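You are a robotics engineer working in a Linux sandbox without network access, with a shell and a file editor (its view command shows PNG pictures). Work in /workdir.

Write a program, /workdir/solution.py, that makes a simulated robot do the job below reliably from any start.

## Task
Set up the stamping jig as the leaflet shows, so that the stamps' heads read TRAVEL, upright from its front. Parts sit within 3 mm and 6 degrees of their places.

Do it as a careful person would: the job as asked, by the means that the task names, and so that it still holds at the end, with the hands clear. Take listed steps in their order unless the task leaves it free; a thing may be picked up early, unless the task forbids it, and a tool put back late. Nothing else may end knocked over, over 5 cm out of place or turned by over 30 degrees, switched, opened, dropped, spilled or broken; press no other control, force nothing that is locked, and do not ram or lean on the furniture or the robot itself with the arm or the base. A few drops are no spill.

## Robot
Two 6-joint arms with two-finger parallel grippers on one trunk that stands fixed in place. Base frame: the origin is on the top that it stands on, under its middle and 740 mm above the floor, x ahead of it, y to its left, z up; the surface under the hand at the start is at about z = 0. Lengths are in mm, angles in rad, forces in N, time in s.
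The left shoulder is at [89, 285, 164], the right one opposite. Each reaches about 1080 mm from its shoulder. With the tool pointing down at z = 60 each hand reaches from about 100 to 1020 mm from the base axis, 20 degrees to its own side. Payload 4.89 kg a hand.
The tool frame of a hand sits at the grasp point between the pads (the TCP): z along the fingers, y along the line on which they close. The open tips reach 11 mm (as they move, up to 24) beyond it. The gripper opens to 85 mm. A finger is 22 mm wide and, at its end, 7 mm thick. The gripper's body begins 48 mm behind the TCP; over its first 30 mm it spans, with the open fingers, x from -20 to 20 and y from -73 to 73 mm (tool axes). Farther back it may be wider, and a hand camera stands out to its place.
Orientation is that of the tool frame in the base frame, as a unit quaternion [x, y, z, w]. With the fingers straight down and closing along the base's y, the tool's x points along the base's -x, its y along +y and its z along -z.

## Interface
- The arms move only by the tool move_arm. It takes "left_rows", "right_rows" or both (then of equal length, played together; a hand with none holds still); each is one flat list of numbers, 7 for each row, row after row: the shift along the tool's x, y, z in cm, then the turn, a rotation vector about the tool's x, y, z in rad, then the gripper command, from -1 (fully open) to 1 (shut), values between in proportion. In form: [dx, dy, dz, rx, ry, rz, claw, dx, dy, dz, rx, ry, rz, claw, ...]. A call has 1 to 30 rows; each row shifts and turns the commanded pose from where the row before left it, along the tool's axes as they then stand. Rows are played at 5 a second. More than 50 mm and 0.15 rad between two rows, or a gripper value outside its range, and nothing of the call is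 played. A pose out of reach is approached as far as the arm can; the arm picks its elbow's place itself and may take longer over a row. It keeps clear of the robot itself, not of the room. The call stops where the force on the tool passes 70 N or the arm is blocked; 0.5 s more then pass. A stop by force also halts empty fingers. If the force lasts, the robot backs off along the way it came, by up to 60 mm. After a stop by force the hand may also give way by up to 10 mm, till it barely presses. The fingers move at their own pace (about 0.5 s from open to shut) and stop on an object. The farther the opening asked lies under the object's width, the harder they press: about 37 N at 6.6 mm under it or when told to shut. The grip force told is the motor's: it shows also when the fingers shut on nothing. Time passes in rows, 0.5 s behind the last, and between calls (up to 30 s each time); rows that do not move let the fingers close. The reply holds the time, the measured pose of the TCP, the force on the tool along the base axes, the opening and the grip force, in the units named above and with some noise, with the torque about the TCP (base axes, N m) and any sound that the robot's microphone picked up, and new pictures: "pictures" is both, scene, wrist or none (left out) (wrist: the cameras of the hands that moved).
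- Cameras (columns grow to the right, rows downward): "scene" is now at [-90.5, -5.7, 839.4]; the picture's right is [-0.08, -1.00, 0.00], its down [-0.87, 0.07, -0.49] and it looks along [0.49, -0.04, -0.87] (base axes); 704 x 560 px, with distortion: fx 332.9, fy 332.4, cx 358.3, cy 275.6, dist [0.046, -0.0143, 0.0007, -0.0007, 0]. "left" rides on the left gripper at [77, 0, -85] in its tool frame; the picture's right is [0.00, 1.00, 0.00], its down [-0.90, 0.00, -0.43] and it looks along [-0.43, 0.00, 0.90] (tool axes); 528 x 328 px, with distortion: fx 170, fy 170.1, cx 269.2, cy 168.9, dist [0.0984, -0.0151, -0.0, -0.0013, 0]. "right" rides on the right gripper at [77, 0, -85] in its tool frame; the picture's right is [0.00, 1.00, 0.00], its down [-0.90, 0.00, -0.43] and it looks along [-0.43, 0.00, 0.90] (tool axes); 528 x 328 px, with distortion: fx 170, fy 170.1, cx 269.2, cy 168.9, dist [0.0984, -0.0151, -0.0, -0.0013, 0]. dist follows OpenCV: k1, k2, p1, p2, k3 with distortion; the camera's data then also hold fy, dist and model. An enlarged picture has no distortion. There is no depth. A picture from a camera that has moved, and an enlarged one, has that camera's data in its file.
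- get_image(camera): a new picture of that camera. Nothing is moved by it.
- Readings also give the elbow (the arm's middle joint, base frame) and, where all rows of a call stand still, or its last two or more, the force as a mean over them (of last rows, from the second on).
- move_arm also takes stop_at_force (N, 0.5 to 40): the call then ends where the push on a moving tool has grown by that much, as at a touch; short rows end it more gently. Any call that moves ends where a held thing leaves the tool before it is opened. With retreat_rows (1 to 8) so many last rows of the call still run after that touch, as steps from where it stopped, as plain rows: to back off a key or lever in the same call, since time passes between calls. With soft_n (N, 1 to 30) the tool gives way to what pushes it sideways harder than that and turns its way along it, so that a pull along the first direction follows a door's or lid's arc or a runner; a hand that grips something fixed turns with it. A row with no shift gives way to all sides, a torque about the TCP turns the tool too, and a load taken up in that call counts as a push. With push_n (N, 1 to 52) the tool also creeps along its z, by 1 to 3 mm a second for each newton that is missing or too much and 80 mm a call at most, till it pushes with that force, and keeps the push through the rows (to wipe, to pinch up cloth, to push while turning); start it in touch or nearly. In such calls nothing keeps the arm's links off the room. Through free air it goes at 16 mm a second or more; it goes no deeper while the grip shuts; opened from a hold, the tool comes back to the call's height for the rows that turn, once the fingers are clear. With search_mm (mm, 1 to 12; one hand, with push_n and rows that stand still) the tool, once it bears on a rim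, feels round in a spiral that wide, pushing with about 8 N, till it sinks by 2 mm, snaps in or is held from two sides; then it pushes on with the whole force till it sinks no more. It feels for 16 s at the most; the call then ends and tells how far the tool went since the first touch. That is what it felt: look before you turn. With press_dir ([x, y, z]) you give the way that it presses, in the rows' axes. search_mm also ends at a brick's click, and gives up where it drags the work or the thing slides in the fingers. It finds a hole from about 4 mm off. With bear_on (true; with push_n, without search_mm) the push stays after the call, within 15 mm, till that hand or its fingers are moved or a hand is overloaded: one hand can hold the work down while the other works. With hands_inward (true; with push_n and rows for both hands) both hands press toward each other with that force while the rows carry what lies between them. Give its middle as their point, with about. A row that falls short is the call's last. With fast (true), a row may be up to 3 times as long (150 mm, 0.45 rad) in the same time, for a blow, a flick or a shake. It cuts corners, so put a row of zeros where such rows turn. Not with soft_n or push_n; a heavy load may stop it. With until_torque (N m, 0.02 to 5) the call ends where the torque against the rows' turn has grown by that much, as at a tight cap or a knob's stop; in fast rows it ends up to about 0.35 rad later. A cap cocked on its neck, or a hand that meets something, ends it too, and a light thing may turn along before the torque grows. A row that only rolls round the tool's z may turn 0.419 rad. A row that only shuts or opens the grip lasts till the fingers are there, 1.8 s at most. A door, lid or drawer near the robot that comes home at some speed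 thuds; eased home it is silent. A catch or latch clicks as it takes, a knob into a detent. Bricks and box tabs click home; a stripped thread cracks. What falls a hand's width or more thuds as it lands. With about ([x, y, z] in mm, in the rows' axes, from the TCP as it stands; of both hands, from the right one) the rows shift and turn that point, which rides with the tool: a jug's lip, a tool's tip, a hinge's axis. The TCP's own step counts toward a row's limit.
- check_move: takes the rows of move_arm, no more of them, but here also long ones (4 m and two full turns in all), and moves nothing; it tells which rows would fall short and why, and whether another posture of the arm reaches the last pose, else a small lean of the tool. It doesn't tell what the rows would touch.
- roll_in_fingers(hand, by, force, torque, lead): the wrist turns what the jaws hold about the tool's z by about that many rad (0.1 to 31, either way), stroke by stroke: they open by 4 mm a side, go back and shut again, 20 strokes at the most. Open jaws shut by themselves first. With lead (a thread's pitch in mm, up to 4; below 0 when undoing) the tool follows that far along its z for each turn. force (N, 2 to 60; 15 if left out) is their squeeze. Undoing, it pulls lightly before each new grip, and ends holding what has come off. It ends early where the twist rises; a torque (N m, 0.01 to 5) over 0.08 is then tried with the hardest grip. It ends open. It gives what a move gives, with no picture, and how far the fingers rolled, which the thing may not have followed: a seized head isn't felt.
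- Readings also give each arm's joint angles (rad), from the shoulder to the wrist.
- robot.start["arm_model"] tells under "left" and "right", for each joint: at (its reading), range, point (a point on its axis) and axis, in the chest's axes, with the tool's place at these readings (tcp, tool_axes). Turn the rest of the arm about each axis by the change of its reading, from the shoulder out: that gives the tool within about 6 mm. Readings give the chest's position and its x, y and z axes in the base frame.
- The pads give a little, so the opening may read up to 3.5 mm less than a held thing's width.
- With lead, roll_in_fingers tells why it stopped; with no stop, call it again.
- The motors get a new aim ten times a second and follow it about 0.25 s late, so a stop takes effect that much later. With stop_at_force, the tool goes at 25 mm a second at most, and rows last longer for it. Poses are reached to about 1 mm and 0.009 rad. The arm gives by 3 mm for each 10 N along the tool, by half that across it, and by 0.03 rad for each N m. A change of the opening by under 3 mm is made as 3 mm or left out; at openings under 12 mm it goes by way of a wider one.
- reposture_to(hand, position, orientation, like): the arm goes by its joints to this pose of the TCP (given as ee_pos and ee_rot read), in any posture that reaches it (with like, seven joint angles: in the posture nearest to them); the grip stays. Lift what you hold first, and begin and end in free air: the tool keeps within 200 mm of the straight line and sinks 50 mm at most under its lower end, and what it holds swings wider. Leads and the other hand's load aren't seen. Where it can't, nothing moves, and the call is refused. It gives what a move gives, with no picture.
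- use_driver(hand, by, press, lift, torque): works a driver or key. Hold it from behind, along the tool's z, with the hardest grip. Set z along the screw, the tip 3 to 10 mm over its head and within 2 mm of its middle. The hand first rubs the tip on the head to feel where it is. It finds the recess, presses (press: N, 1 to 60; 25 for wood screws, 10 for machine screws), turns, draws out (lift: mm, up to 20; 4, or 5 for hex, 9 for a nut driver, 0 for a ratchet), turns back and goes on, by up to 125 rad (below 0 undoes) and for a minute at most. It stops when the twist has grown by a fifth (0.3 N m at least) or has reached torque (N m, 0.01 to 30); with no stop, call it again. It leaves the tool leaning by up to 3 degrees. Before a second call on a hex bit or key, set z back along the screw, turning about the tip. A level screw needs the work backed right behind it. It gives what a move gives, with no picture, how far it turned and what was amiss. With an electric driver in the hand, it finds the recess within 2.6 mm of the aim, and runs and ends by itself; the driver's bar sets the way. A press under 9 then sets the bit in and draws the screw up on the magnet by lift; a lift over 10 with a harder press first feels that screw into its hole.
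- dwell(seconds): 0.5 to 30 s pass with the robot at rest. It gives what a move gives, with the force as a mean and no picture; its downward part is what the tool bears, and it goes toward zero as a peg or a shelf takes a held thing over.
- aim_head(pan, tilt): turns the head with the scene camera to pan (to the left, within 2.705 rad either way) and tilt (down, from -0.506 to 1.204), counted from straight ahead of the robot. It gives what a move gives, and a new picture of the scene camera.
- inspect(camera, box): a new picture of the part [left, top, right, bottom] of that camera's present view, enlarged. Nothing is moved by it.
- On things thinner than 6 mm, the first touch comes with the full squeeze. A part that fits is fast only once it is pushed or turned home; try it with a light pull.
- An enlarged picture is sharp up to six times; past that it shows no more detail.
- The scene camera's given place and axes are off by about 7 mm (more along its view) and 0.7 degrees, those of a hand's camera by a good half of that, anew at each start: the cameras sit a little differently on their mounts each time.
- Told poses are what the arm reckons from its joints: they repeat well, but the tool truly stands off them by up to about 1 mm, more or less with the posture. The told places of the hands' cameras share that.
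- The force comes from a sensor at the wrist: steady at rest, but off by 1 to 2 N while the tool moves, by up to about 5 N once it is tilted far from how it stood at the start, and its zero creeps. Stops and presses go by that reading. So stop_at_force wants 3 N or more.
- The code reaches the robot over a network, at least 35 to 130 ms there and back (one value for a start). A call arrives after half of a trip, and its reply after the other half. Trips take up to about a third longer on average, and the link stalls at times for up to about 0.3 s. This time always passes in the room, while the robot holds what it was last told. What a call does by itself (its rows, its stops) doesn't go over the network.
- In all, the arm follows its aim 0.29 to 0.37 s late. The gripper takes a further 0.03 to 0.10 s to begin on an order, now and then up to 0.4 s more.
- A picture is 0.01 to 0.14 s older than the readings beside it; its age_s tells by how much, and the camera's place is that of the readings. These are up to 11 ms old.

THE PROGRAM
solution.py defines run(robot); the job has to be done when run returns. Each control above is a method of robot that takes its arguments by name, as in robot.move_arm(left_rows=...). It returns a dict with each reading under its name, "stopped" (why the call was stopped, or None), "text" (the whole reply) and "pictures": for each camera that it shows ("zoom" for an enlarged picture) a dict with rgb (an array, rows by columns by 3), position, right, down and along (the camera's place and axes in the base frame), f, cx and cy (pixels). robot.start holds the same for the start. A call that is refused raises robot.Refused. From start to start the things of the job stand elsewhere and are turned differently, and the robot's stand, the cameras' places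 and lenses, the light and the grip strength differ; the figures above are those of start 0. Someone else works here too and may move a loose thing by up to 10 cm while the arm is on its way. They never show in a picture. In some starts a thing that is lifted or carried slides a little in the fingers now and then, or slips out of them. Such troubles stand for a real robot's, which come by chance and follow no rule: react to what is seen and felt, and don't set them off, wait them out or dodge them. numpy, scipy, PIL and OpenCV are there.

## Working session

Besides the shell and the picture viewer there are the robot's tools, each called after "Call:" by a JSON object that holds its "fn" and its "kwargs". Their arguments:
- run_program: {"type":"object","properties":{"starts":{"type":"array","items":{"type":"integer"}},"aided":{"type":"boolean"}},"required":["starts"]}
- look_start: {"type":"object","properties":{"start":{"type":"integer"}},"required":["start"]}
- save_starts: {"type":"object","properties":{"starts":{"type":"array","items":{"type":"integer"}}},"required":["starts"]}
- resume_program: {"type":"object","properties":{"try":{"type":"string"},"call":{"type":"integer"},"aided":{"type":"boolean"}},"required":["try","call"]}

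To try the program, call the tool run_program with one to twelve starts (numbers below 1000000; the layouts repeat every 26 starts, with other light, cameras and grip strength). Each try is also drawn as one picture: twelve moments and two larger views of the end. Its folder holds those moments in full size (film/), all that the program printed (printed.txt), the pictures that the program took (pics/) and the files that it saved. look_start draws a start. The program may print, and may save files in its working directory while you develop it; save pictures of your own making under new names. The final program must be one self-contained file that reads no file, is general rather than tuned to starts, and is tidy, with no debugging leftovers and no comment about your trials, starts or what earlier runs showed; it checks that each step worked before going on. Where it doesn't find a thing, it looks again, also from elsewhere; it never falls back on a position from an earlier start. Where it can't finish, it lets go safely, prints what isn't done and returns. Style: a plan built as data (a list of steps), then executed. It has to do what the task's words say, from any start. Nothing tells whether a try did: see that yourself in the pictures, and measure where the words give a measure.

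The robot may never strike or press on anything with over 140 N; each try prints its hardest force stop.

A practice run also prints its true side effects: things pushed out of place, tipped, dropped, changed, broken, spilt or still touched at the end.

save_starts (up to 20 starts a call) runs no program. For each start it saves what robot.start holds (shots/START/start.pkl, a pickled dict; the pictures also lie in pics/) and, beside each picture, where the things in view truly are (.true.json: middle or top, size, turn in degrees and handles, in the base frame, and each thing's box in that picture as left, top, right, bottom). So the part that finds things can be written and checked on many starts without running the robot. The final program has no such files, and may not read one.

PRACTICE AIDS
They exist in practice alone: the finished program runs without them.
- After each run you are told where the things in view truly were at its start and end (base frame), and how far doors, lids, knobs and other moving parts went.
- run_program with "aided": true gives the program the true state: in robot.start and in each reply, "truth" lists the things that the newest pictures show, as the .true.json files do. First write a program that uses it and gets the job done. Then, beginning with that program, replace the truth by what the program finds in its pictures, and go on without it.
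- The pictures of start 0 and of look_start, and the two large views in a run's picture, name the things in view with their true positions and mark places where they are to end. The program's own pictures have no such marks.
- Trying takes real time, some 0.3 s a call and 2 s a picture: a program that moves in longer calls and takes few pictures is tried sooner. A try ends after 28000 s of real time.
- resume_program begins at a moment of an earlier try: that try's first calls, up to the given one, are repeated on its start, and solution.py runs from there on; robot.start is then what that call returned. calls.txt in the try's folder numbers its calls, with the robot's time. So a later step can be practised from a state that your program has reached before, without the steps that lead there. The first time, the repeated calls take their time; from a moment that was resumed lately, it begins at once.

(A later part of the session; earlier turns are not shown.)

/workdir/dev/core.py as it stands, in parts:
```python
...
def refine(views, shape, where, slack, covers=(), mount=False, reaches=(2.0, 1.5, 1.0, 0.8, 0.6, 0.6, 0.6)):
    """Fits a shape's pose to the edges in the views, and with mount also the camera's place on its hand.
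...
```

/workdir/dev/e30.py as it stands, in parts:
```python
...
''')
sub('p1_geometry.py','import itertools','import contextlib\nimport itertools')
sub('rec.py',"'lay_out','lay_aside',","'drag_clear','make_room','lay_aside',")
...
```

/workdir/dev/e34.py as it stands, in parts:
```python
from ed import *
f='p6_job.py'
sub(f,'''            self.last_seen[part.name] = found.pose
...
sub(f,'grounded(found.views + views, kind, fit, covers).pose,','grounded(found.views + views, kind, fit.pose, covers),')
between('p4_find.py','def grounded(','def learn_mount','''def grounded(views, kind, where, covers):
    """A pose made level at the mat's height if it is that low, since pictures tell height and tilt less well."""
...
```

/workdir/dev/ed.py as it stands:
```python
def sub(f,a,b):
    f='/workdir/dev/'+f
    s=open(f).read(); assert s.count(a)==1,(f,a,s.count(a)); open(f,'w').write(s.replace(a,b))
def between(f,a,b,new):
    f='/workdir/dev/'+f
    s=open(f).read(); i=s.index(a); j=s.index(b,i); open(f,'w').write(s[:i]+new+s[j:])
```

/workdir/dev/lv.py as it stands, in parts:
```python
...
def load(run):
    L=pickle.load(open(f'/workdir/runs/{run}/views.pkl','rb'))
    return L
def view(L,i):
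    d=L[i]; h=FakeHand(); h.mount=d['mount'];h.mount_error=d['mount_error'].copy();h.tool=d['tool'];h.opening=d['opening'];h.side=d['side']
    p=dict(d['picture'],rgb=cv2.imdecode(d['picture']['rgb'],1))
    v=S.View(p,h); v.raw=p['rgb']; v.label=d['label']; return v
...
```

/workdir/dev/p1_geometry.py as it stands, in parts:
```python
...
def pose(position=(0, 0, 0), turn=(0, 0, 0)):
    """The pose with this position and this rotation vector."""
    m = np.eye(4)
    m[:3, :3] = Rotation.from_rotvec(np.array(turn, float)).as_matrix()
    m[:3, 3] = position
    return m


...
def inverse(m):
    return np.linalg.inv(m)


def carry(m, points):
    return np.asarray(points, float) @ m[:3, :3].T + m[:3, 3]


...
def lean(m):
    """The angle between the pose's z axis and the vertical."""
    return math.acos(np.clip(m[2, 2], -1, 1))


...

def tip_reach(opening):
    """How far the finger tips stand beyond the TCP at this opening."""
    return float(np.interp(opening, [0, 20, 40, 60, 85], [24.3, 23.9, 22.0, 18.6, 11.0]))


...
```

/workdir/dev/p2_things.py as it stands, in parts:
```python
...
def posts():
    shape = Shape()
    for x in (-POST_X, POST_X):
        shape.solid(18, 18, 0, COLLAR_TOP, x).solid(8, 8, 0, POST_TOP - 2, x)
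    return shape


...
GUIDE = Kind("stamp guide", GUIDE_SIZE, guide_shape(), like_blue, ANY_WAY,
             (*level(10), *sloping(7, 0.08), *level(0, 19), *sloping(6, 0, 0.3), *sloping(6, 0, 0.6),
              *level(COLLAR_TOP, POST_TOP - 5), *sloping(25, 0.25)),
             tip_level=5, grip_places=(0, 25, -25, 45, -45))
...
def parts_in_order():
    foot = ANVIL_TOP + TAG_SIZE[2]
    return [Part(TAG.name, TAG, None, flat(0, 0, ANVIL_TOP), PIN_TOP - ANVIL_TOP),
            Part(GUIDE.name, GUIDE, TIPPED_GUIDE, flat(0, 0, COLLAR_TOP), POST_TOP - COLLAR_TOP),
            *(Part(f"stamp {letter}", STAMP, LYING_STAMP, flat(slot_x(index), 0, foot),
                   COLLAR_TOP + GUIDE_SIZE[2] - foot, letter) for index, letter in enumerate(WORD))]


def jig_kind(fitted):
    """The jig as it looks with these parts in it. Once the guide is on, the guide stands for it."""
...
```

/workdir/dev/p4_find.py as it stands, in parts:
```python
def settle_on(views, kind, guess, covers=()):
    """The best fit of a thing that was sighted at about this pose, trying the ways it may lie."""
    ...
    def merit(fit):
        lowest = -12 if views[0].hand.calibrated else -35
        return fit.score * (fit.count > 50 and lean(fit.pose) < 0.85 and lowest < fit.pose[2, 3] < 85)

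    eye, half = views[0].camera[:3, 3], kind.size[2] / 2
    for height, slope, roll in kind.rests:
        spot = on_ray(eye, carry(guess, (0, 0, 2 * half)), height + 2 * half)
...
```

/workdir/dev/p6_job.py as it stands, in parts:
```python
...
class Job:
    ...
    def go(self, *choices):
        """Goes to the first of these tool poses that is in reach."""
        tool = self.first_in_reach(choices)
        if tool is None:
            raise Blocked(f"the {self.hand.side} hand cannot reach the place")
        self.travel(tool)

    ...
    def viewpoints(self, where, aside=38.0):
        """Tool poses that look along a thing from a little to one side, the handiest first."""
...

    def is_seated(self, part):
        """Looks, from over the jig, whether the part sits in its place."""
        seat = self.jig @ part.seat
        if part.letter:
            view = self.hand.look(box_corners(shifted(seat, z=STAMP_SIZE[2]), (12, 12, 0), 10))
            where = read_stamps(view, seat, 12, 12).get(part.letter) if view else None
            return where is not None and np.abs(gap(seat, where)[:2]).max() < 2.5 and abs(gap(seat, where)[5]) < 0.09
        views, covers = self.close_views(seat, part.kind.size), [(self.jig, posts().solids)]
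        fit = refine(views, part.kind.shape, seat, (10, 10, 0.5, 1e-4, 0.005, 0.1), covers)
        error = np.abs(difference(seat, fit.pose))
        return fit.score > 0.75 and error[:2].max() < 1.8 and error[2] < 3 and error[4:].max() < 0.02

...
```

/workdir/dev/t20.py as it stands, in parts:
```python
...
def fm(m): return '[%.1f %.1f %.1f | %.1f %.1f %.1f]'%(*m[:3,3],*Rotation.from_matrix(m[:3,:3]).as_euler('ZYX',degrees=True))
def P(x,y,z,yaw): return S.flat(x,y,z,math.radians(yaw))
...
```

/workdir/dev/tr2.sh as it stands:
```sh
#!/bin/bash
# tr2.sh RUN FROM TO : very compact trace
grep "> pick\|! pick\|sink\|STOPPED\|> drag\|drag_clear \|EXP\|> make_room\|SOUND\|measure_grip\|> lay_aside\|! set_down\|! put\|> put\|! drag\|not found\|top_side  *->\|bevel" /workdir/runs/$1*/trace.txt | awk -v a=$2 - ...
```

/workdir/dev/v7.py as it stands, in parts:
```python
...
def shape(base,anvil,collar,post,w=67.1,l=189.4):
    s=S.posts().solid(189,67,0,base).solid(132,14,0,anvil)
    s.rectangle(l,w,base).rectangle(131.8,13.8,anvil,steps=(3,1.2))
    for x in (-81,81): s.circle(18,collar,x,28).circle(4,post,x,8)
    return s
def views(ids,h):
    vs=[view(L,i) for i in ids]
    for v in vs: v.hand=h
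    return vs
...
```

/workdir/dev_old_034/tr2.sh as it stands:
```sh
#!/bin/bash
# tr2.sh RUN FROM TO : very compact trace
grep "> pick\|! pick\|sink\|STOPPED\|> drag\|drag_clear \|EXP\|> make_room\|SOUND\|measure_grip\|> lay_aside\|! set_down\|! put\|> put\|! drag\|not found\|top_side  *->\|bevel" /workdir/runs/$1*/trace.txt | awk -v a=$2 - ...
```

View /tmp/a.png

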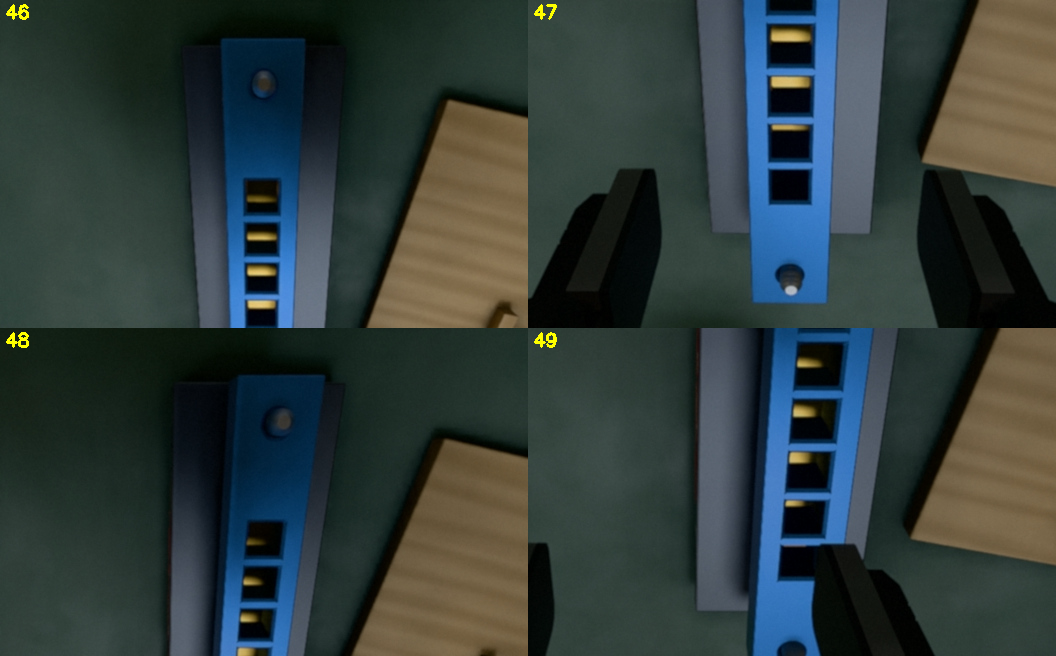

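```bash
cd /workdir/dev; python3 - <<'E'
from ed import *
sub('p4_find.py','''        lowest = -12 if views[0].hand.calibrated else -35
        return fit.score * (fit.count > 50 and lean(fit.pose) < 0.85 and lowest < fit.pose[2, 3] < 85)
''','''        lowest = -12 if views[0].hand.calibrated else -35
        middle = carry(fit.pose, [(0, 0, kind.size[2] / 2 + 4)])
        buried = any(inside(carry(inverse(frame), middle), solids)[0] for frame, solids in covers)
        return fit.score * (fit.count > 50 and lean(fit.pose) < 0.85 and lowest < fit.pose[2, 3] < 85 and not buried)
''')
sub('p1_geometry.py','''def tip_reach(''','''def inside(points, solids):
    """Which points lie in one of the boxes."""
    return np.any([((low < points) & (points < high)).all(1) for low, high in solids], axis=0)


def tip_reach(''')
sub('p6_job.py','''    def is_seated(self, part):
        """Looks, from over the jig, whether the part sits in its place."""
''','''    def is_seated(self, part):
        """Whether the part is seen to sit in its place, from where the hand stands or else from aside."""
        if self.looks_seated(part):
            return True
        self.go(*self.viewpoints(self.jig @ part.seat))
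        return self.looks_seated(part)

    def looks_seated(self, part):
''')
E
cd ..; ./build.sh dev; cd dev; python3 - <<'E'
from t20 import *
L=load('044_start38'); V=[view(L,48),view(L,49)]
for v in V: v.hand.calibrated=True
jig=P(268.3,-15.5,0,-177); cov=[(jig,S.jig_kind(S.parts_in_order()[:1]).shape.solids)]
f=S.settle_on(V,S.GUIDE,P(268.2,-15.4,0,-177.1),cov); print(fm(f.pose),f.score,f.count)
seat=jig@S.parts_in_order()[1].seat
f=S.refine(V,S.GUIDE.shape,seat,(10, 10, 0.5, 1e-4, 0.005, 0.1),[(jig,S.posts().solids)]); print(fm(f.pose),f.score,f.count)
E
sed -n 1,135p p2_things.py
```

```text
[267.9 -15.4 34.2 | -177.0 -0.3 -0.1] 0.9372822299651568 287
[267.9 -15.4 34.2 | -177.0 -0.1 -0.0] 0.9407665505226481 287


# ---------------------------------------------------------------- the things of the job
# Each thing's frame lies in the middle of its underside, x along its length. The word runs
# along the jig's x, the jig's front faces -y, and a stamp's letter stands upright along its y.

WORD = "TRAVEL"
BASE_TOP, ANVIL_TOP, PIN_TOP, COLLAR_TOP, POST_TOP = 16.0, 25.0, 31.0, 34.0, 62.0
POST_X, PIN_X, SLOT_PITCH = 81.0, 59.0, 17.0
TAG_SIZE, GUIDE_SIZE, STAMP_SIZE = (132.0, 20.0, 2.0), (190.0, 28.0, 20.0), (12.0, 12.0, 70.0)
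JIG_SIZE, RACK_SIZE = (190.0, 68.0, BASE_TOP), (160.0, 110.0, 28.0)
LABEL_WIDTH, TAPER_LENGTH, FACE_WIDTH, SOCKET_FLOOR = 10.7, 8.5, 8.8, 4.0

LETTER_STROKES = {
    "A": [[(-2.9, -4), (-0.1, 3.6), (0.1, 3.6), (2.9, -4)], [(-1.8, -1.3), (1.8, -1.3)]],
    "E": [[(2.5, 3.1), (-2.1, 3.1), (-2.1, -3.1), (2.7, -3.1)], [(-2.1, 0), (2.2, 0)]],
    "F": [[(2.3, 3.1), (-1.9, 3.1), (-1.9, -4)], [(-1.9, -0.4), (2.2, -0.4)]],
    "K": [[(-2.5, 4), (-2.5, -4)], [(2.8, 4), (-2, -0.9)], [(-0.4, 0.3), (2.9, -4)]],
    "L": [[(-1.85, 4), (-1.85, -3.1), (2.4, -3.1)]],
    "R": [[(-2.45, -4), (-2.45, 3.1), (1.2, 3.1), (2.3, 2.5), (2.6, 1.4), (2.2, 0.3), (1, -0.3), (-2.45, -0.3)],
          [(0.7, -0.3), (2.9, -4)]],
    "T": [[(-2.6, 3.1), (2.6, 3.1)], [(0, 3.1), (0, -4)]],
    "V": [[(-2.9, 4), (-0.1, -3.6), (0.1, -3.6), (2.9, 4)]],
}


def slot_x(index):
    return (index - (len(WORD) - 1) / 2) * SLOT_PITCH


def posts():
    shape = Shape()
    for x in (-POST_X, POST_X):
        shape.solid(18, 18, 0, COLLAR_TOP, x).solid(8, 8, 0, POST_TOP - 2, x)
    return shape


def stand():
    """The jig's solids: posts, base and anvil."""
    return posts().solid(JIG_SIZE[0] - 1, JIG_SIZE[1] - 1, 0, BASE_TOP - 0.3).solid(132, 14, 0, ANVIL_TOP - 0.1)


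def jig_shape():
    length, width, _ = JIG_SIZE
    shape = stand()
    shape.rectangle(length - 0.6, width - 0.9, BASE_TOP - 0.3).rectangle(131.8, 13.8, ANVIL_TOP - 0.1, steps=(3, 1.2))
    for x in (-POST_X, POST_X):
        shape.circle(18, COLLAR_TOP, x, 28).circle(4, POST_TOP, x, 8)
    return shape


def tag_shape():
    length, width, height = TAG_SIZE
    shape = Shape().solid(length, width, -0.5, height)
    shape.rectangle(length, width, height, steps=(3, 1.5)).rectangle(length, width, 0)
    return shape.circle(5.1, height, -PIN_X).circle(5.1, height, PIN_X)


def guide_openings(z):
    shape = Shape().circle(8.8, z, -POST_X, 20).circle(8.8, z, POST_X, 20)
    for index in range(len(WORD)):
        shape.rectangle(12.8, 12.8, z, slot_x(index), steps=(3, 2.5))
    return shape


def guide_shape():
    length, width, height = GUIDE_SIZE
    shape = guide_openings(height - 1.1).solid(length, width, -0.5, height - 1.2)
    return shape.rectangle(length - 0.3, width - 0.3, height).rectangle(length, width, 0, steps=(8, 4))


def tipped_guide_shape():
    """The guide on one of its long sides, the slots looking along y."""
    length, height, width = GUIDE_SIZE
    shape = Shape().solid(length, width - 1.7, -0.5, height)
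    shape.rectangle(length - 0.3, width - 0.3, height, steps=(4, 1)).rectangle(length, width, 0, steps=(8, 2))
    for side in (-1, 1):
        shape.join(guide_openings(0), pose((0, side * (width / 2 - 0.8), height / 2), (math.pi / 2, 0, 0)))
    return shape


def label_shape():
    return Shape().rectangle(LABEL_WIDTH, LABEL_WIDTH, STAMP_SIZE[2], steps=(1, 1))


def stamp_shape():
    width, _, height = STAMP_SIZE
    shape = label_shape().solid(width, width, TAPER_LENGTH - 0.5, height).solid(FACE_WIDTH, FACE_WIDTH, -0.5, height)
    for side, z in ((width, height - 0.6), (width, TAPER_LENGTH), (FACE_WIDTH, 0)):
        shape.rectangle(side, side, z, steps=(1, 1))
    for corner in np.array([(1, 1, 0), (1, -1, 0), (-1, 1, 0), (-1, -1, 0)]) * (width / 2 - 0.12):
        shape.line(corner + (0, 0, TAPER_LENGTH), corner + (0, 0, height), 2.5)
    return shape


def lying_stamp_shape():
    """A stamp on its side, the head towards +x."""
    width, _, length = STAMP_SIZE
    shape = Shape().solid(length - TAPER_LENGTH, width, -0.5, width, TAPER_LENGTH / 2)
    shape.solid(length, FACE_WIDTH, -0.5, (width + FACE_WIDTH) / 2)
    for z in (0, width):
        shape.rectangle(length - TAPER_LENGTH, width - 0.2, z, TAPER_LENGTH / 2, steps=(2.5, 1))
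    for y, z in itertools.product((-0.5, 0.5), repeat=2):
        tip = (-length / 2, y * FACE_WIDTH, width / 2 + z * FACE_WIDTH)
        shape.line(tip, (TAPER_LENGTH - length / 2, y * width, width / 2 + z * width), 1)
        shape.line(tip, (-length / 2, 0, tip[2]), 1)
    return shape


def ramp(value, low, high):
    return np.clip((value - low) / (high - low), 0, 1)


# How much a pixel looks like a material, from how much warmer (red over blue), greener
# (green over red) and lighter it is than the mat.

def like_steel(warm, green, light):
    blued = ramp(warm + green, -0.07, -0.14) * ramp(warm, -0.8, -0.5) * ramp(warm, 0.25, 0.12)
    return np.maximum(blued, ramp(green, -0.08, -0.16) * ramp(warm, 0.55, 0.35))


def like_brass(warm, green, light):
    return ramp(warm, 0.6, 1.5)


def like_blue(warm, green, light):
    return ramp(warm, -0.6, -1.0)


def like_wood(warm, green, light):
    return ramp(warm, 0.3, 0.5)


LEVEL = (10, 10, 0.01, 1e-4, 1e-4, 0.1)
ANY_WAY = (10, 10, 10, 0.05, 0.1, 0.1)
```

Call:
{"fn": "run_program", "kwargs": {"starts": [51,52,53,54,55,56,57,58,59,60,61,62]}}

```text
start 51: the program ran to its end; ended at 430 s after 381 calls; force stops 0; side effects: none; picture: runs/045_start51/film.png
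truly, at the start (base frame, mm): stamping jig middle [242.0, -13.0, 31.0], turned 10.0 degrees; long brass tag middle [238.0, -251.0, 20.0], turned -87.0 degrees; stamp guide middle [329.0, -210.0, 20.0], turned 64.0 degrees; letter e stamp middle [230.0, 257.0, 39.0], turned -90.0 degrees; letter a stamp middle [230.0, 181.0, 39.0], turned 0.0 degrees; letter l stamp middle [290.0, 257.0, 39.0], turned -90.0 degrees; letter r stamp middle [290.0, 219.0, 39.0], turned -180.0 degrees; letter v stamp middle [290.0, 181.0, 39.0], turned -90.0 degrees; letter t stamp middle [290.0, 143.0, 39.0], turned -90.0 degrees; stamping jig leaflet middle [509.0, -23.0, 133.0], turned -91.0 degrees; copper wire spool middle [575.0, 575.0, 24.0], turned 90.0 degrees; brass wire spool middle [560.0, 660.0, 24.0], turned 90.0 degrees; jig parts board middle [276.0, -249.0, 10.0], turned -87.0 degrees; letter f stamp middle [230.0, 143.0, 39.0], turned -90.0 degrees; duster middle [218.0, 499.0, 23.0], its own corners [[254.0, 523.0, 1.0], [197.0, 582.0, 1.0], [240.0, 588.0, 28.0], [169.0, 419.0, 1.0]], 18% lying open
truly, at the end (base frame, mm): stamping jig middle [242.0, -13.0, 31.0], turned 10.0 degrees; long brass tag middle [242.0, -13.0, 26.0], turned 10.0 degrees; stamp guide middle [242.0, -14.0, 44.0], turned 10.0 degrees; letter e stamp middle [267.0, -9.0, 62.0], turned 10.0 degrees; letter a stamp middle [234.0, -15.0, 62.0], turned 10.0 degrees; letter l stamp middle [284.0, -7.0, 62.0], turned 10.0 degrees; letter r stamp middle [217.0, -18.0, 62.0], turned 10.0 degrees; letter v stamp middle [250.0, -12.0, 62.0], turned 10.0 degrees; letter t stamp middle [200.0, -21.0, 62.0], turned 9.0 degrees; jig parts board middle [276.0, -249.0, 10.0], turned -87.0 degrees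; stamping jig leaflet middle [509.0, -23.0, 133.0], turned -91.0 degrees; stamping block middle [550.0, -520.0, 15.0], turned -82.0 degrees
The jig is set up and reads TRAVEL.

start 52: the program ran to its end; ended at 444 s after 375 calls; force stops 0; side effects: none; picture: runs/045_start52/film.png
truly, at the start (base frame, mm): stamping jig middle [241.0, -8.0, 31.0], turned 140.0 degrees; long brass tag middle [225.0, -240.0, 20.0], turned -101.0 degrees; stamp guide middle [297.0, -254.0, 20.0], turned -101.0 degrees; letter e stamp middle [230.0, 257.0, 39.0], turned -90.0 degrees; letter a stamp middle [230.0, 181.0, 39.0], turned 0.0 degrees; letter l stamp middle [290.0, 257.0, 39.0], turned -90.0 degrees; letter r stamp middle [290.0, 219.0, 39.0], turned -180.0 degrees; letter v stamp middle [290.0, 181.0, 39.0], turned -90.0 degrees; letter t stamp middle [290.0, 143.0, 39.0], turned -90.0 degrees; stamping jig leaflet middle [483.0, -27.0, 133.0], turned -91.0 degrees; letter k stamp middle [230.0, 219.0, 39.0], turned -90.0 degrees; stamp rack middle [260.0, 200.0, 14.0], turned -90.0 degrees; letter f stamp middle [230.0, 143.0, 39.0], turned -90.0 degrees; jig parts board middle [262.0, -247.0, 10.0], turned -101.0 degrees; copper wire spool middle [575.0, 575.0, 24.0], turned 90.0 degrees
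truly, at the end (base frame, mm): stamping jig middle [241.0, -8.0, 31.0], turned 140.0 degrees; stamp guide middle [241.0, -9.0, 44.0], turned -40.0 degrees; letter e stamp middle [222.0, 8.0, 62.0], turned 139.0 degrees; letter a stamp middle [248.0, -14.0, 62.0], turned 140.0 degrees; letter l stamp middle [208.0, 19.0, 62.0], turned 140.0 degrees; letter r stamp middle [260.0, -25.0, 62.0], turned 140.0 degrees; letter v stamp middle [234.0, -3.0, 62.0], turned 139.0 degrees; letter t stamp middle [274.0, -36.0, 62.0], turned 140.0 degrees; jig parts board middle [262.0, -247.0, 10.0], turned -101.0 degrees; stamping jig leaflet middle [483.0, -27.0, 133.0], turned -91.0 degrees; stamping block middle [550.0, -520.0, 15.0], turned -82.0 degrees
The jig is set up and reads TRAVEL.

start 53: the program ran to its end; ended at 760 s after 629 calls; force stops 0; side effects: none; picture: runs/045_start53/film.png
truly, at the start (base frame, mm): stamping jig middle [375.0, 110.0, 31.0], turned -35.0 degrees; long brass tag middle [325.0, -175.0, 20.0], turned -89.0 degrees; stamp guide middle [419.0, -241.0, 20.0], turned -108.0 degrees; letter e stamp middle [330.0, 357.0, 39.0], turned -90.0 degrees; letter a stamp middle [330.0, 281.0, 39.0], turned 0.0 degrees; letter l stamp middle [390.0, 357.0, 39.0], turned -90.0 degrees; letter r stamp middle [390.0, 319.0, 39.0], turned -180.0 degrees; letter v stamp middle [390.0, 281.0, 39.0], turned -90.0 degrees; letter t stamp middle [390.0, 243.0, 39.0], turned -90.0 degrees; stamping jig leaflet middle [591.0, 121.0, 133.0], turned -89.0 degrees; letter k stamp middle [330.0, 319.0, 39.0], turned -90.0 degrees; stamp rack middle [360.0, 300.0, 14.0], turned -90.0 degrees; jig parts board middle [363.0, -174.0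, 10.0], turned -89.0 degrees; letter f stamp middle [330.0, 243.0, 39.0], turned -90.0 degrees; duster middle [318.0, 599.0, 23.0], its own corners [[354.0, 623.0, 1.0], [297.0, 682.0, 1.0], [340.0, 688.0, 28.0], [269.0, 519.0, 1.0]], 18% lying open; copper wire spool middle [675.0, 675.0, 24.0], turned 90.0 degrees
truly, at the end (base frame, mm): stamping jig middle [375.0, 110.0, 31.0], turned -35.0 degrees; long brass tag middle [376.0, 110.0, 26.0], turned -35.0 degrees; stamp guide middle [375.0, 110.0, 44.0], turned -35.0 degrees; letter e stamp middle [397.0, 95.0, 62.0], turned -35.0 degrees; letter a stamp middle [369.0, 115.0, 62.0], turned -36.0 degrees; letter l stamp middle [410.0, 85.0, 62.0], turned -35.0 degrees; letter r stamp middle [354.0, 125.0, 62.0], turned -35.0 degrees; letter v stamp middle [382.0, 105.0, 62.0], turned -35.0 degrees; letter t stamp middle [340.0, 134.0, 62.0], turned -35.0 degrees; jig parts board middle [363.0, -174.0, 10.0], turned -89.0 degrees; stamping block middle [650.0, -420.0, 15.0], turned -82.0 degrees
Trying again: the part slipped out of the fingers.
Trying again: the part slipped out of the fingers.
Trying again: the part slipped out of the fingers.
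Trying again: the fingers did not get down round the stamp A.
solution.py:1828: UserWarning: Gimbal lock detected. Setting third angle to zero since it is not possible to uniquely determine all angles.
  if isinstance(v,(list,tuple)): return '('+', '.join(_f(x) for x in v)+')'
The jig is set up and reads TRAVEL.

start 54: the program ran to its end; ended at 446 s after 383 calls; force stops 0; side effects: none; picture: runs/045_start54/film.png
truly, at the start (base frame, mm): stamping jig middle [260.0, 30.0, 31.0], turned -90.0 degrees; long brass tag middle [223.0, -211.0, 20.0], turned -98.0 degrees; stamp guide middle [297.0, -222.0, 20.0], turned -98.0 degrees; letter a stamp middle [230.0, 231.0, 39.0], turned 0.0 degrees; letter l stamp middle [290.0, 307.0, 39.0], turned -90.0 degrees; letter r stamp middle [290.0, 269.0, 39.0], turned -180.0 degrees; letter v stamp middle [290.0, 231.0, 39.0], turned -90.0 degrees; letter t stamp middle [290.0, 193.0, 39.0], turned -90.0 degrees; stamping jig leaflet middle [481.0, 80.0, 133.0], turned -89.0 degrees; copper wire spool middle [575.0, 625.0, 24.0], turned 90.0 degrees; brass wire spool middle [560.0, 710.0, 24.0], turned 90.0 degrees; duster middle [218.0, 549.0, 23.0], its own corners [[254.0, 573.0, 1.0], [197.0, 632.0, 1.0], [240.0, 638.0, 28.0], [169.0, 469.0, 1.0]], 18% lying open; jig parts board middle [261.0, -217.0, 10.0], turned -98.0 degrees
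truly, at the end (base frame, mm): stamping jig middle [260.0, 30.0, 31.0], turned -90.0 degrees; stamp guide middle [260.0, 30.0, 44.0], turned -90.0 degrees; letter e stamp middle [261.0, 5.0, 62.0], turned -90.0 degrees; letter a stamp middle [260.0, 39.0, 62.0], turned -90.0 degrees; letter l stamp middle [261.0, -12.0, 62.0], turned -90.0 degrees; letter r stamp middle [260.0, 56.0, 62.0], turned -90.0 degrees; letter v stamp middle [261.0, 22.0, 62.0], turned -90.0 degrees; letter t stamp middle [260.0, 73.0, 62.0], turned -90.0 degrees; jig parts board middle [261.0, -217.0, 10.0], turned -98.0 degrees; stamping block middle [550.0, -470.0, 15.0], turned -82.0 degrees
The jig is set up and reads TRAVEL.

start 55: the program ran to its end; ended at 443 s after 380 calls; force stops 0; side effects: none; picture: runs/045_start55/film.png
truly, at the start (base frame, mm): stamping jig middle [310.0, -20.0, 31.0], turned -90.0 degrees; long brass tag middle [273.0, -271.0, 20.0], turned -88.0 degrees; stamp guide middle [362.0, -240.0, 20.0], turned 124.0 degrees; letter e stamp middle [280.0, 257.0, 39.0], turned -90.0 degrees; letter a stamp middle [280.0, 181.0, 39.0], turned 0.0 degrees; letter l stamp middle [340.0, 257.0, 39.0], turned -90.0 degrees; letter r stamp middle [340.0, 219.0, 39.0], turned -180.0 degrees; letter v stamp middle [340.0, 181.0, 39.0], turned -90.0 degrees; letter t stamp middle [340.0, 143.0, 39.0], turned -90.0 degrees; stamping jig leaflet middle [570.0, -19.0, 133.0], turned -89.0 degrees; copper wire spool middle [625.0, 575.0, 24.0], turned 90.0 degrees; jig parts board middle [311.0, -269.0, 10.0], turned -88.0 degrees; brass wire spool middle [610.0, 660.0, 24.0], turned 90.0 degrees; stamping block middle [600.0, -520.0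, 15.0], turned -82.0 degrees
truly, at the end (base frame, mm): stamping jig middle [310.0, -20.0, 31.0], turned -90.0 degrees; stamp guide middle [311.0, -20.0, 44.0], turned 90.0 degrees; letter e stamp middle [311.0, -45.0, 62.0], turned -90.0 degrees; letter a stamp middle [311.0, -11.0, 62.0], turned -90.0 degrees; letter l stamp middle [310.0, -62.0, 62.0], turned -90.0 degrees; letter r stamp middle [310.0, 6.0, 62.0], turned -90.0 degrees; letter v stamp middle [311.0, -28.0, 62.0], turned -90.0 degrees; letter t stamp middle [311.0, 23.0, 62.0], turned -90.0 degrees; jig parts board middle [311.0, -269.0, 10.0], turned -88.0 degrees; stamping jig leaflet middle [570.0, -19.0, 133.0], turned -89.0 degrees
The jig is set up and reads TRAVEL.

start 56: the program ran to its end; ended at 507 s after 428 calls; force stops 0; side effects: none; picture: runs/045_start56/film.png
truly, at the start (base frame, mm): stamping jig middle [260.0, 80.0, 31.0], turned -90.0 degrees; long brass tag middle [228.0, -164.0, 20.0], turned -82.0 degrees; stamp guide middle [349.0, -148.0, 17.0], turned 106.0 degrees; letter a stamp middle [230.0, 281.0, 39.0], turned 0.0 degrees; letter l stamp middle [290.0, 357.0, 39.0], turned -90.0 degrees; letter r stamp middle [290.0, 319.0, 39.0], turned -180.0 degrees; letter v stamp middle [290.0, 281.0, 39.0], turned -90.0 degrees; letter t stamp middle [290.0, 243.0, 39.0], turned -90.0 degrees; stamping jig leaflet middle [516.0, 119.0, 133.0], turned -94.0 degrees; copper wire spool middle [575.0, 675.0, 24.0], turned 90.0 degrees; brass wire spool middle [560.0, 760.0, 24.0], turned 90.0 degrees; jig parts board middle [266.0, -158.0, 10.0], turned -82.0 degrees; stamp rack middle [260.0, 300.0, 14.0], turned -90.0 degrees
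truly, at the end (base frame, mm): stamping jig middle [260.0, 80.0, 31.0], turned -90.0 degrees; stamp guide middle [260.0, 80.0, 44.0], turned 90.0 degrees; letter e stamp middle [259.0, 54.0, 62.0], turned -90.0 degrees; letter a stamp middle [260.0, 89.0, 62.0], turned -90.0 degrees; letter l stamp middle [260.0, 38.0, 62.0], turned -90.0 degrees; letter r stamp middle [260.0, 105.0, 62.0], turned -90.0 degrees; letter v stamp middle [260.0, 72.0, 62.0], turned -90.0 degrees; letter t stamp middle [260.0, 122.0, 62.0], turned -90.0 degrees; jig parts board middle [266.0, -158.0, 10.0], turned -82.0 degrees; stamping block middle [550.0, -420.0, 15.0], turned -82.0 degrees; rawhide mallet middle [457.0, -602.0, 19.0], turned -78.0 degrees
Trying again: the part slipped out of the fingers.
The jig is set up and reads TRAVEL.

start 57: the program ran to its end; ended at 458 s after 394 calls; force stops 0; side effects: none; picture: runs/045_start57/film.png
truly, at the start (base frame, mm): stamping jig middle [260.0, 30.0, 31.0], turned -90.0 degrees; long brass tag middle [220.0, -208.0, 20.0], turned -94.0 degrees; stamp guide middle [332.0, -288.0, 19.0], turned -61.0 degrees; letter e stamp middle [230.0, 310.0, 39.0], turned -91.0 degrees; letter a stamp middle [228.0, 234.0, 39.0], turned -1.0 degrees; letter l stamp middle [290.0, 308.0, 39.0], turned -91.0 degrees; letter r stamp middle [289.0, 270.0, 39.0], turned 179.0 degrees; letter v stamp middle [288.0, 232.0, 39.0], turned -91.0 degrees; letter t stamp middle [287.0, 194.0, 39.0], turned -91.0 degrees; stamping jig leaflet middle [469.0, 63.0, 133.0], turned -96.0 degrees; copper wire spool middle [575.0, 625.0, 24.0], turned 90.0 degrees; letter k stamp middle [229.0, 272.0, 39.0], turned -91.0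 degrees; stamp rack middle [259.0, 252.0, 14.0], turned -91.0 degrees; letter f stamp middle [227.0, 196.0, 39.0], turned -91.0 degrees; brass wire spool middle [560.0, 710.0, 24.0], turned 90.0 degrees; jig parts board middle [258.0, -211.0, 10.0], turned -94.0 degrees
truly, at the end (base frame, mm): stamping jig middle [260.0, 30.0, 31.0], turned -90.0 degrees; stamp guide middle [260.0, 30.0, 44.0], turned -90.0 degrees; letter e stamp middle [260.0, 4.0, 62.0], turned -90.0 degrees; letter a stamp middle [259.0, 38.0, 62.0], turned -90.0 degrees; letter l stamp middle [259.0, -13.0, 62.0], turned -90.0 degrees; letter r stamp middle [260.0, 55.0, 62.0], turned -90.0 degrees; letter v stamp middle [260.0, 22.0, 62.0], turned -90.0 degrees; letter t stamp middle [260.0, 72.0, 62.0], turned -90.0 degrees; jig parts board middle [258.0, -211.0, 10.0], turned -94.0 degrees; stamping block middle [550.0, -470.0, 15.0], turned -82.0 degrees; stamping jig leaflet middle [469.0, 63.0, 133.0], turned -96.0 degrees
The jig is set up and reads TRAVEL.

start 58: the program ran to its end; ended at 453 s after 380 calls; force stops 0; side effects: none; picture: runs/045_start58/film.png
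truly, at the start (base frame, mm): stamping jig middle [310.0, 80.0, 31.0], turned -90.0 degrees; long brass tag middle [280.0, -142.0, 20.0], turned -89.0 degrees; stamp guide middle [343.0, -225.0, 20.0], turned 75.0 degrees; letter e stamp middle [280.0, 357.0, 39.0], turned -90.0 degrees; letter a stamp middle [280.0, 281.0, 39.0], turned 0.0 degrees; letter l stamp middle [340.0, 357.0, 39.0], turned -90.0 degrees; letter r stamp middle [340.0, 319.0, 39.0], turned -180.0 degrees; letter v stamp middle [340.0, 281.0, 39.0], turned -90.0 degrees; letter t stamp middle [340.0, 243.0, 39.0], turned -90.0 degrees; stamping jig leaflet middle [565.0, 99.0, 133.0], turned -91.0 degrees; copper wire spool middle [625.0, 675.0, 24.0], turned 90.0 degrees; jig parts board middle [318.0, -142.0, 10.0], turned -89.0 degrees; brass wire spool middle [610.0, 760.0, 24.0], turned 90.0 degrees; letter k stamp middle [280.0, 319.0, 39.0], turned -90.0 degrees; letter f stamp middle [280.0, 243.0, 39.0], turned -90.0 degrees; stamp rack middle [310.0, 300.0, 14.0], turned -90.0 degrees
truly, at the end (base frame, mm): stamping jig middle [310.0, 80.0, 31.0], turned -90.0 degrees; long brass tag middle [310.0, 80.0, 26.0], turned -91.0 degrees; stamp guide middle [310.0, 80.0, 44.0], turned 90.0 degrees; letter e stamp middle [309.0, 54.0, 62.0], turned -90.0 degrees; letter a stamp middle [309.0, 89.0, 62.0], turned -90.0 degrees; letter l stamp middle [309.0, 38.0, 62.0], turned -90.0 degrees; letter r stamp middle [309.0, 105.0, 62.0], turned -90.0 degrees; letter v stamp middle [309.0, 72.0, 62.0], turned -90.0 degrees; letter t stamp middle [310.0, 122.0, 62.0], turned -91.0 degrees; jig parts board middle [319.0, -142.0, 10.0], turned -89.0 degrees; stamping block middle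 [600.0, -420.0, 15.0], turned -82.0 degrees
The jig is set up and reads TRAVEL.

start 59: the program ran to its end; ended at 441 s after 385 calls; force stops 0; side effects: none; picture: runs/045_start59/film.png
truly, at the start (base frame, mm): stamping jig middle [310.0, 130.0, 31.0], turned -90.0 degrees; long brass tag middle [273.0, -116.0, 20.0], turned -90.0 degrees; stamp guide middle [347.0, -116.0, 20.0], turned -90.0 degrees; letter e stamp middle [280.0, 407.0, 39.0], turned -90.0 degrees; letter a stamp middle [280.0, 331.0, 39.0], turned 0.0 degrees; letter l stamp middle [340.0, 407.0, 39.0], turned -90.0 degrees; letter r stamp middle [340.0, 369.0, 39.0], turned -180.0 degrees; letter v stamp middle [340.0, 331.0, 39.0], turned -90.0 degrees; letter t stamp middle [340.0, 293.0, 39.0], turned -90.0 degrees; stamping jig leaflet middle [527.0, 84.0, 133.0], turned -96.0 degrees; letter k stamp middle [280.0, 369.0, 39.0], turned -90.0 degrees; stamp rack middle [310.0, 350.0, 14.0], turned -90.0 degrees; letter f stamp middle [280.0, 293.0, 39.0], turned -90.0 degrees; duster middle [268.0, 649.0, 23.0], its own corners [[304.0, 673.0, 1.0], [247.0, 732.0, 1.0], [290.0, 738.0, 28.0], [219.0, 569.0, 1.0]], 18% lying open; jig parts board middle [311.0, -116.0, 10.0], turned -90.0 degrees; copper wire spool middle [625.0, 725.0, 24.0], turned 90.0 degrees
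truly, at the end (base frame, mm): stamping jig middle [310.0, 130.0, 31.0], turned -90.0 degrees; stamp guide middle [310.0, 130.0, 44.0], turned -90.0 degrees; letter e stamp middle [310.0, 105.0, 62.0], turned -90.0 degrees; letter a stamp middle [310.0, 139.0, 62.0], turned -90.0 degrees; letter l stamp middle [310.0, 88.0, 62.0], turned -90.0 degrees; letter r stamp middle [310.0, 156.0, 62.0], turned -90.0 degrees; letter v stamp middle [310.0, 122.0, 62.0], turned -90.0 degrees; letter t stamp middle [310.0, 173.0, 62.0], turned -90.0 degrees; jig parts board middle [311.0, -116.0, 10.0], turned -90.0 degrees; stamping block middle [600.0, -370.0, 15.0], turned -82.0 degrees; rawhide mallet middle [507.0, -552.0, 19.0], turned -78.0 degrees
The jig is set up and reads TRAVEL.

start 60: the program ran to its end; ended at 443 s after 379 calls; force stops 0; side effects: none; picture: runs/045_start60/film.png
truly, at the start (base frame, mm): stamping jig middle [300.0, -5.0, 31.0], turned 47.0 degrees; long brass tag middle [275.0, -270.0, 20.0], turned -89.0 degrees; stamp guide middle [372.0, -245.0, 20.0], turned 105.0 degrees; letter e stamp middle [280.0, 257.0, 39.0], turned -90.0 degrees; letter a stamp middle [280.0, 181.0, 39.0], turned 0.0 degrees; letter l stamp middle [340.0, 257.0, 39.0], turned -90.0 degrees; letter r stamp middle [340.0, 219.0, 39.0], turned -180.0 degrees; letter v stamp middle [340.0, 181.0, 39.0], turned -90.0 degrees; letter t stamp middle [340.0, 143.0, 39.0], turned -90.0 degrees; copper wire spool middle [625.0, 575.0, 24.0], turned 90.0 degrees; stamping jig leaflet middle [554.0, -39.0, 133.0], turned -90.0 degrees; brass wire spool middle [610.0, 660.0, 24.0], turned 90.0 degrees; duster middle [268.0, 499.0, 23.0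], its own corners [[304.0, 523.0, 1.0], [247.0, 582.0, 1.0], [290.0, 588.0, 28.0], [219.0, 419.0, 1.0]], 18% lying open; stamping block middle [600.0, -520.0, 15.0], turned -82.0 degrees; jig parts board middle [313.0, -269.0, 10.0], turned -89.0 degrees; letter k stamp middle [280.0, 219.0, 39.0], turned -90.0 degrees
truly, at the end (base frame, mm): stamping jig middle [300.0, -5.0, 31.0], turned 47.0 degrees; long brass tag middle [300.0, -5.0, 26.0], turned -133.0 degrees; stamp guide middle [300.0, -5.0, 44.0], turned -133.0 degrees; letter e stamp middle [317.0, 13.0, 62.0], turned 47.0 degrees; letter a stamp middle [294.0, -11.0, 62.0], turned 47.0 degrees; letter l stamp middle [328.0, 26.0, 62.0], turned 47.0 degrees; letter r stamp middle [283.0, -24.0, 62.0], turned 47.0 degrees; letter v stamp middle [305.0, 1.0, 62.0], turned 47.0 degrees; letter t stamp middle [271.0, -36.0, 62.0], turned 47.0 degrees; jig parts board middle [313.0, -269.0, 10.0], turned -89.0 degrees; stamping jig leaflet middle [554.0, -39.0, 133.0], turned -90.0 degrees
The jig is set up and reads TRAVEL.

start 61: the program ran to its end; ended at 481 s after 399 calls; force stops 0; side effects: none; picture: runs/045_start61/film.png
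truly, at the start (base frame, mm): stamping jig middle [310.0, -70.0, 31.0], turned -90.0 degrees; long brass tag middle [278.0, -308.0, 20.0], turned -95.0 degrees; stamp guide middle [390.0, -305.0, 19.0], turned -83.0 degrees; letter e stamp middle [292.0, 213.0, 39.0], turned -94.0 degrees; letter a stamp middle [288.0, 137.0, 39.0], turned -4.0 degrees; letter l stamp middle [352.0, 209.0, 39.0], turned -94.0 degrees; letter r stamp middle [350.0, 171.0, 39.0], turned 176.0 degrees; letter v stamp middle [347.0, 133.0, 39.0], turned -94.0 degrees; letter t stamp middle [345.0, 95.0, 39.0], turned -94.0 degrees; stamping jig leaflet middle [538.0, -24.0, 133.0], turned -87.0 degrees; letter k stamp middle [290.0, 175.0, 39.0], turned -94.0 degrees; stamp rack middle [319.0, 154.0, 14.0], turned -94.0 degrees; letter f stamp middle [285.0, 99.0, 39.0], turned -94.0 degrees; jig parts board middle [316.0, -311.0, 10.0], turned -95.0 degrees; copper wire spool middle [625.0, 525.0, 24.0], turned 90.0 degrees
truly, at the end (base frame, mm): stamping jig middle [310.0, -70.0, 31.0], turned -90.0 degrees; stamp guide middle [310.0, -70.0, 44.0], turned -90.0 degrees; letter e stamp middle [310.0, -95.0, 62.0], turned -90.0 degrees; letter a stamp middle [310.0, -61.0, 62.0], turned -90.0 degrees; letter l stamp middle [309.0, -113.0, 62.0], turned -90.0 degrees; letter r stamp middle [310.0, -44.0, 62.0], turned -90.0 degrees; letter v stamp middle [310.0, -78.0, 62.0], turned -90.0 degrees; letter t stamp middle [310.0, -27.0, 62.0], turned -90.0 degrees; jig parts board middle [315.0, -311.0, 10.0], turned -95.0 degrees; stamping jig leaflet middle [538.0, -24.0, 133.0], turned -87.0 degrees
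The jig is set up and reads TRAVEL.

start 62: the program ran to its end; ended at 564 s after 497 calls; force stops 0; side effects: none; picture: runs/045_start62/film.png
truly, at the start (base frame, mm): stamping jig middle [318.0, -11.0, 31.0], turned 78.0 degrees; long brass tag middle [290.0, -243.0, 20.0], turned -94.0 degrees; stamp guide middle [364.0, -248.0, 20.0], turned -94.0 degrees; letter e stamp middle [288.0, 260.0, 39.0], turned -93.0 degrees; letter a stamp middle [284.0, 184.0, 39.0], turned -3.0 degrees; letter l stamp middle [348.0, 256.0, 39.0], turned -93.0 degrees; letter r stamp middle [346.0, 219.0, 39.0], turned 177.0 degrees; letter v stamp middle [343.0, 181.0, 39.0], turned -93.0 degrees; letter t stamp middle [341.0, 143.0, 39.0], turned -93.0 degrees; stamping jig leaflet middle [551.0, -56.0, 133.0], turned -90.0 degrees; copper wire spool middle [625.0, 575.0, 24.0], turned 90.0 degrees; jig parts board middle [328.0, -246.0, 10.0], turned -94.0 degrees; brass wire spool middle [610.0, 660.0, 24.0], turned 90.0 degrees; letter f stamp middle [281.0, 146.0, 39.0], turned -93.0 degrees; stamp rack middle [315.0, 201.0, 14.0], turned -93.0 degrees; letter k stamp middle [286.0, 222.0, 39.0], turned -93.0 degrees
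truly, at the end (base frame, mm): stamping jig middle [318.0, -11.0, 31.0], turned 78.0 degrees; stamp guide middle [317.0, -11.0, 44.0], turned -102.0 degrees; letter e stamp middle [323.0, 14.0, 62.0], turned 78.0 degrees; letter a stamp middle [316.0, -19.0, 62.0], turned 78.0 degrees; letter l stamp middle [326.0, 31.0, 62.0], turned 78.0 degrees; letter r stamp middle [312.0, -36.0, 62.0], turned 78.0 degrees; letter v stamp middle [319.0, -3.0, 62.0], turned 77.0 degrees; letter t stamp middle [308.0, -52.0, 62.0], turned 77.0 degrees; jig parts board middle [328.0, -246.0, 10.0], turned -94.0 degrees; stamping jig leaflet middle [551.0, -56.0, 133.0], turned -90.0 degrees
Trying again: the part slipped out of the fingers.
Trying again: the part slipped out of the fingers.
Trying again: the part slipped out of the fingers.
Trying again: the part slipped out of the fingers.
The jig is set up and reads TRAVEL.
```

```bash
cd /workdir; grep -l "no longer" runs/*/printed.txt | tr '\n' ' '; echo; grep -l "measure_jig  *-> False" runs/*/trace.txt | tr '\n' ' '; echo; ls dev/exp*.py; head -3 dev/exp[1-4].py dev/exp7.py 2>/dev/null | cut -c1-200; dev/tr2.sh 045_start53 150 620 140; sed -n 268,296p dev/p6_job.py
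```

```text
runs/025_start8/printed.txt runs/026_start13/printed.txt runs/027_start13/printed.txt runs/027_start20/printed.txt runs/027_start24/printed.txt runs/031_start1/printed.txt runs/033_start1/printed.txt runs/033_start10/printed.txt runs/033_start7/printed.txt runs/034_start3/printed.txt runs/039_start14/printed.txt runs/041_start11/printed.txt runs/041_start2/printed.txt 
runs/026_start21/trace.txt 
dev/exp1.py
dev/exp10.py
dev/exp2.py
dev/exp3.py
dev/exp4.py
dev/exp5.py
dev/exp6.py
dev/exp7.py
dev/exp8.py
dev/exp9.py
==> dev/exp1.py <==

def _exp(job):
    h=job.hand; P=parts_in_order()

==> dev/exp2.py <==

def _exp(job):
    h=job.hand

==> dev/exp3.py <==

_pick=Job.pick; _dropped=set(); _inroom=[0]; _mr=Job.make_room
def _mr2(job,part):

==> dev/exp4.py <==

def run(robot):
    def tagpos():

==> dev/exp7.py <==

def _run(robot):
    job=Job(robot); job.prepare(); job.study_jig(); part=parts_in_order()[0]; h=job.hand
 156.4 sink (7.97, 1.00, 7) -> False [349.9 128.7 48.9 | 144.7 45.6 -0.4]
 156.4 sink (-0.73, 2.00, 9) -> False [349.9 128.7 48.9 | 144.7 45.6 -0.4]
 158.3 sink (10.27, 1.00, 6) -> True [350.1 128.8 46.8 | 144.7 45.6 -0.4]
 180.8 > pick (stamp guide, stamp guide28.0[420.2 -241.0 9.7 | 71.9 0.0 -0.6], )
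 195.2 sink (26.37, 4.00, 6) -> False [418.6 -240.9 37.7 | 72.1 0.0 -6.4]
 197.8 > put (stamp guide)
 204.0 measure_grip () -> None [0.4 -0.1 -27.1 | -0.3 -0.2 0.1]
 211.1 sink (7.46, 1.00, 11) -> False [375.4 109.6 85.9 | 145.0 0.0 -0.2]
 214.1 sink (21.86, 2.00, 9) -> False [375.6 109.8 63.0 | 145.0 0.2 -0.0]
 216.1 sink (9.96, 1.00, 6) -> True [375.6 110.0 60.8 | 145.2 0.3 -0.0]
 228.3 > pick stamp12.0[391.3 242.3 4.0 | -90.3 0.0 -0.0](), )
 244.1 sink (30.24, 4.00, 6) -> False [390.2 238.0 76.7 | -90.2 -0.0 -0.2]
 247.1 > put (stamp T)
 251.7 measure_grip () -> None [-4.5 0.3 -73.0 | -0.1 0.2 0.4]
 260.5 sink (8.29, 1.00, 7) -> False [344.2 130.9 123.4 | -35.3 0.0 -0.2]
 263.5 sink (20.39, 2.00, 9) -> False [344.8 131.2 103.1 | -35.3 -0.0 -0.1]
 265.6 sink (11.08, 1.00, 6) -> True [344.8 131.4 100.5 | -35.3 0.0 -0.2]
 270.8 > pick stamp12.0[392.0 318.4 4.0 | 179.9 0.0 0.0](), )
 290.3 sink (30.24, 4.00, 6) -> False [387.4 319.4 76.6 | -0.6 0.1 -0.2]
 293.3 > put (stamp R)
 300.3 measure_grip () -> None [3.1 -0.1 -72.9 | 180.0 0.4 0.2]
 311.4 sink (8.89, 1.00, 7) -> False [357.0 123.1 123.2 | 144.3 0.4 0.5]
 314.4 sink (20.19, 2.00, 9) -> False [357.2 123.4 102.9 | 144.3 0.4 0.5]
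 316.5 sink (10.89, 1.00, 6) -> True [357.3 123.2 100.5 | 144.3 0.4 0.5]
 321.9 > pick stamp12.0[331.7 280.8 4.0 | -0.3 0.0 0.0](), )
 340.0 sink (30.24, 4.00, 6) -> False [335.1 280.6 78.2 | -0.7 -0.1 0.0]
 343.1 STOPPED 4 : the held thing left the tool [335.1, 280.5, 107.6] [-0.1, 0.2, -1.1] 0.0
 343.1 ! pick the part slipped out of the fingers
 350.4 > pick stamp12.0[331.3 280.6 4.0 | -0.6 0.0 -0.0](), )
 365.8 sink (30.24, 4.00, 6) -> False [335.4 280.1 77.3 | -0.7 -0.1 0.0]
 368.8 > put (stamp A)
 372.1 STOPPED 13 : the held thing left the tool [342.0, 73.0, 181.2] [-0.3, 0.7, -0.9] 0.0
 372.1 ! put the part slipped out of the fingers
 394.6 > pick stamp12.0[411.9 199.2 -0.0 | -13.1 0.0 0.0], )
 409.8 sink (21.24, 2.00, 6) -> True [412.0 198.9 46.1 | -13.2 0.1 0.0]
 409.8 ! pick the fingers did not get down round the stamp A
 435.9 > pick stamp12.0[410.9 199.9 -0.0 | -13.0 0.0 -0.0], )
 461.9 sink (21.24, 2.00, 6) -> False [423.2 197.1 24.4 | -13.2 -0.3 -0.2]
 476.7 sink (40, 1.50, 4) -> True [130.5 207.9 28.0 | -90.2 -0.2 0.0]
 503.8 > pick stamp12.0[131.2 221.3 -0.0 | -91.0 -0.0 0.0], )
 530.3 sink (28.62, 2.00, 6) -> False [131.1 191.6 25.5 | -90.9 45.1 -0.1]
 543.2 measure_grip () -> None [-2.4 -0.0 -39.6 | -0.1 -44.8 0.1]
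 553.4 sink (40, 1.50, 4) -> True [130.1 194.7 64.6 | 89.0 -45.0 -0.3]
 567.5 > pick stamp12.0[130.7 215.7 -0.0 | -87.5 -0.0 -0.0], )
 581.7 sink (30.24, 4.00, 6) -> False [131.1 210.9 74.5 | 90.5 -0.1 0.2]
 584.7 > put (stamp A)
 590.1 measure_grip () -> None [4.0 -0.1 -74.5 | 179.9 -0.1 0.1]
 598.9 sink (8.23, 1.00, 7) -> False [373.1 112.4 124.3 | 144.7 -0.2 0.3]
 601.7 sink (19.83, 2.00, 9) -> False [373.4 112.7 104.9 | 144.7 -0.2 0.3]
 604.0 sink (11.43, 1.00, 6) -> True [373.0 112.5 101.1 | 144.7 -0.2 0.3]
 609.4 > pick stamp12.0[391.5 280.7 4.0 | -89.9 -0.0 -0.0](), )
        stations = []
        for quarter in range(4):
            for skew in (0, 0.3, -0.3):
                frame = flat(*jig[:2, 3], LOOK_HEIGHT, heading(jig) + quarter * math.pi / 2 + skew)
                tool = frame @ (flat(-25, 0, 0) if quarter % 2 else flat(15, 0, 35 * quarter)) @ DOWN
                if self.hand.can_reach(*self.route(tool)):
                    stations.append(tool)
                    break
        return sorted(stations, key=self.hand.wrist, reverse=self.hand.wrist(self.hand.aim) > 0)

    @staticmethod
    def front_side(views, jig):
        """The sign of y on the long side that bears the red label, or 0 if that isn't clear."""
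        reds = [max((red for red in (redness(view, jig, side) for view in views) if red is not None), default=0.1)
                for side in (-1, 1)]
        return 0 if max(reds) < 0.35 or abs(reds[0] - reds[1]) < 0.25 else (-1 if reds[0] > reds[1] else 1)

    def measure_jig(self):
        """Measures the jig from where the hand stands. Tells whether it is still where it was."""
        kind = jig_kind(self.fitted)
        views = self.close_views(self.jig, kind.size)
        fit = refine(views, kind.shape, self.jig, LEVEL, self.covers(kind))
        if fit.score < GOOD_FIT or fit.count < 25 or np.linalg.norm(gap(self.jig, fit.pose)[:2]) > 2.5:
            return False
        self.jig = fit.pose
        return True

    def find_jig_again(self):
        found = nearest_turn(self.locate([jig_kind(self.fitted)], self.jig).pose, self.jig)
```

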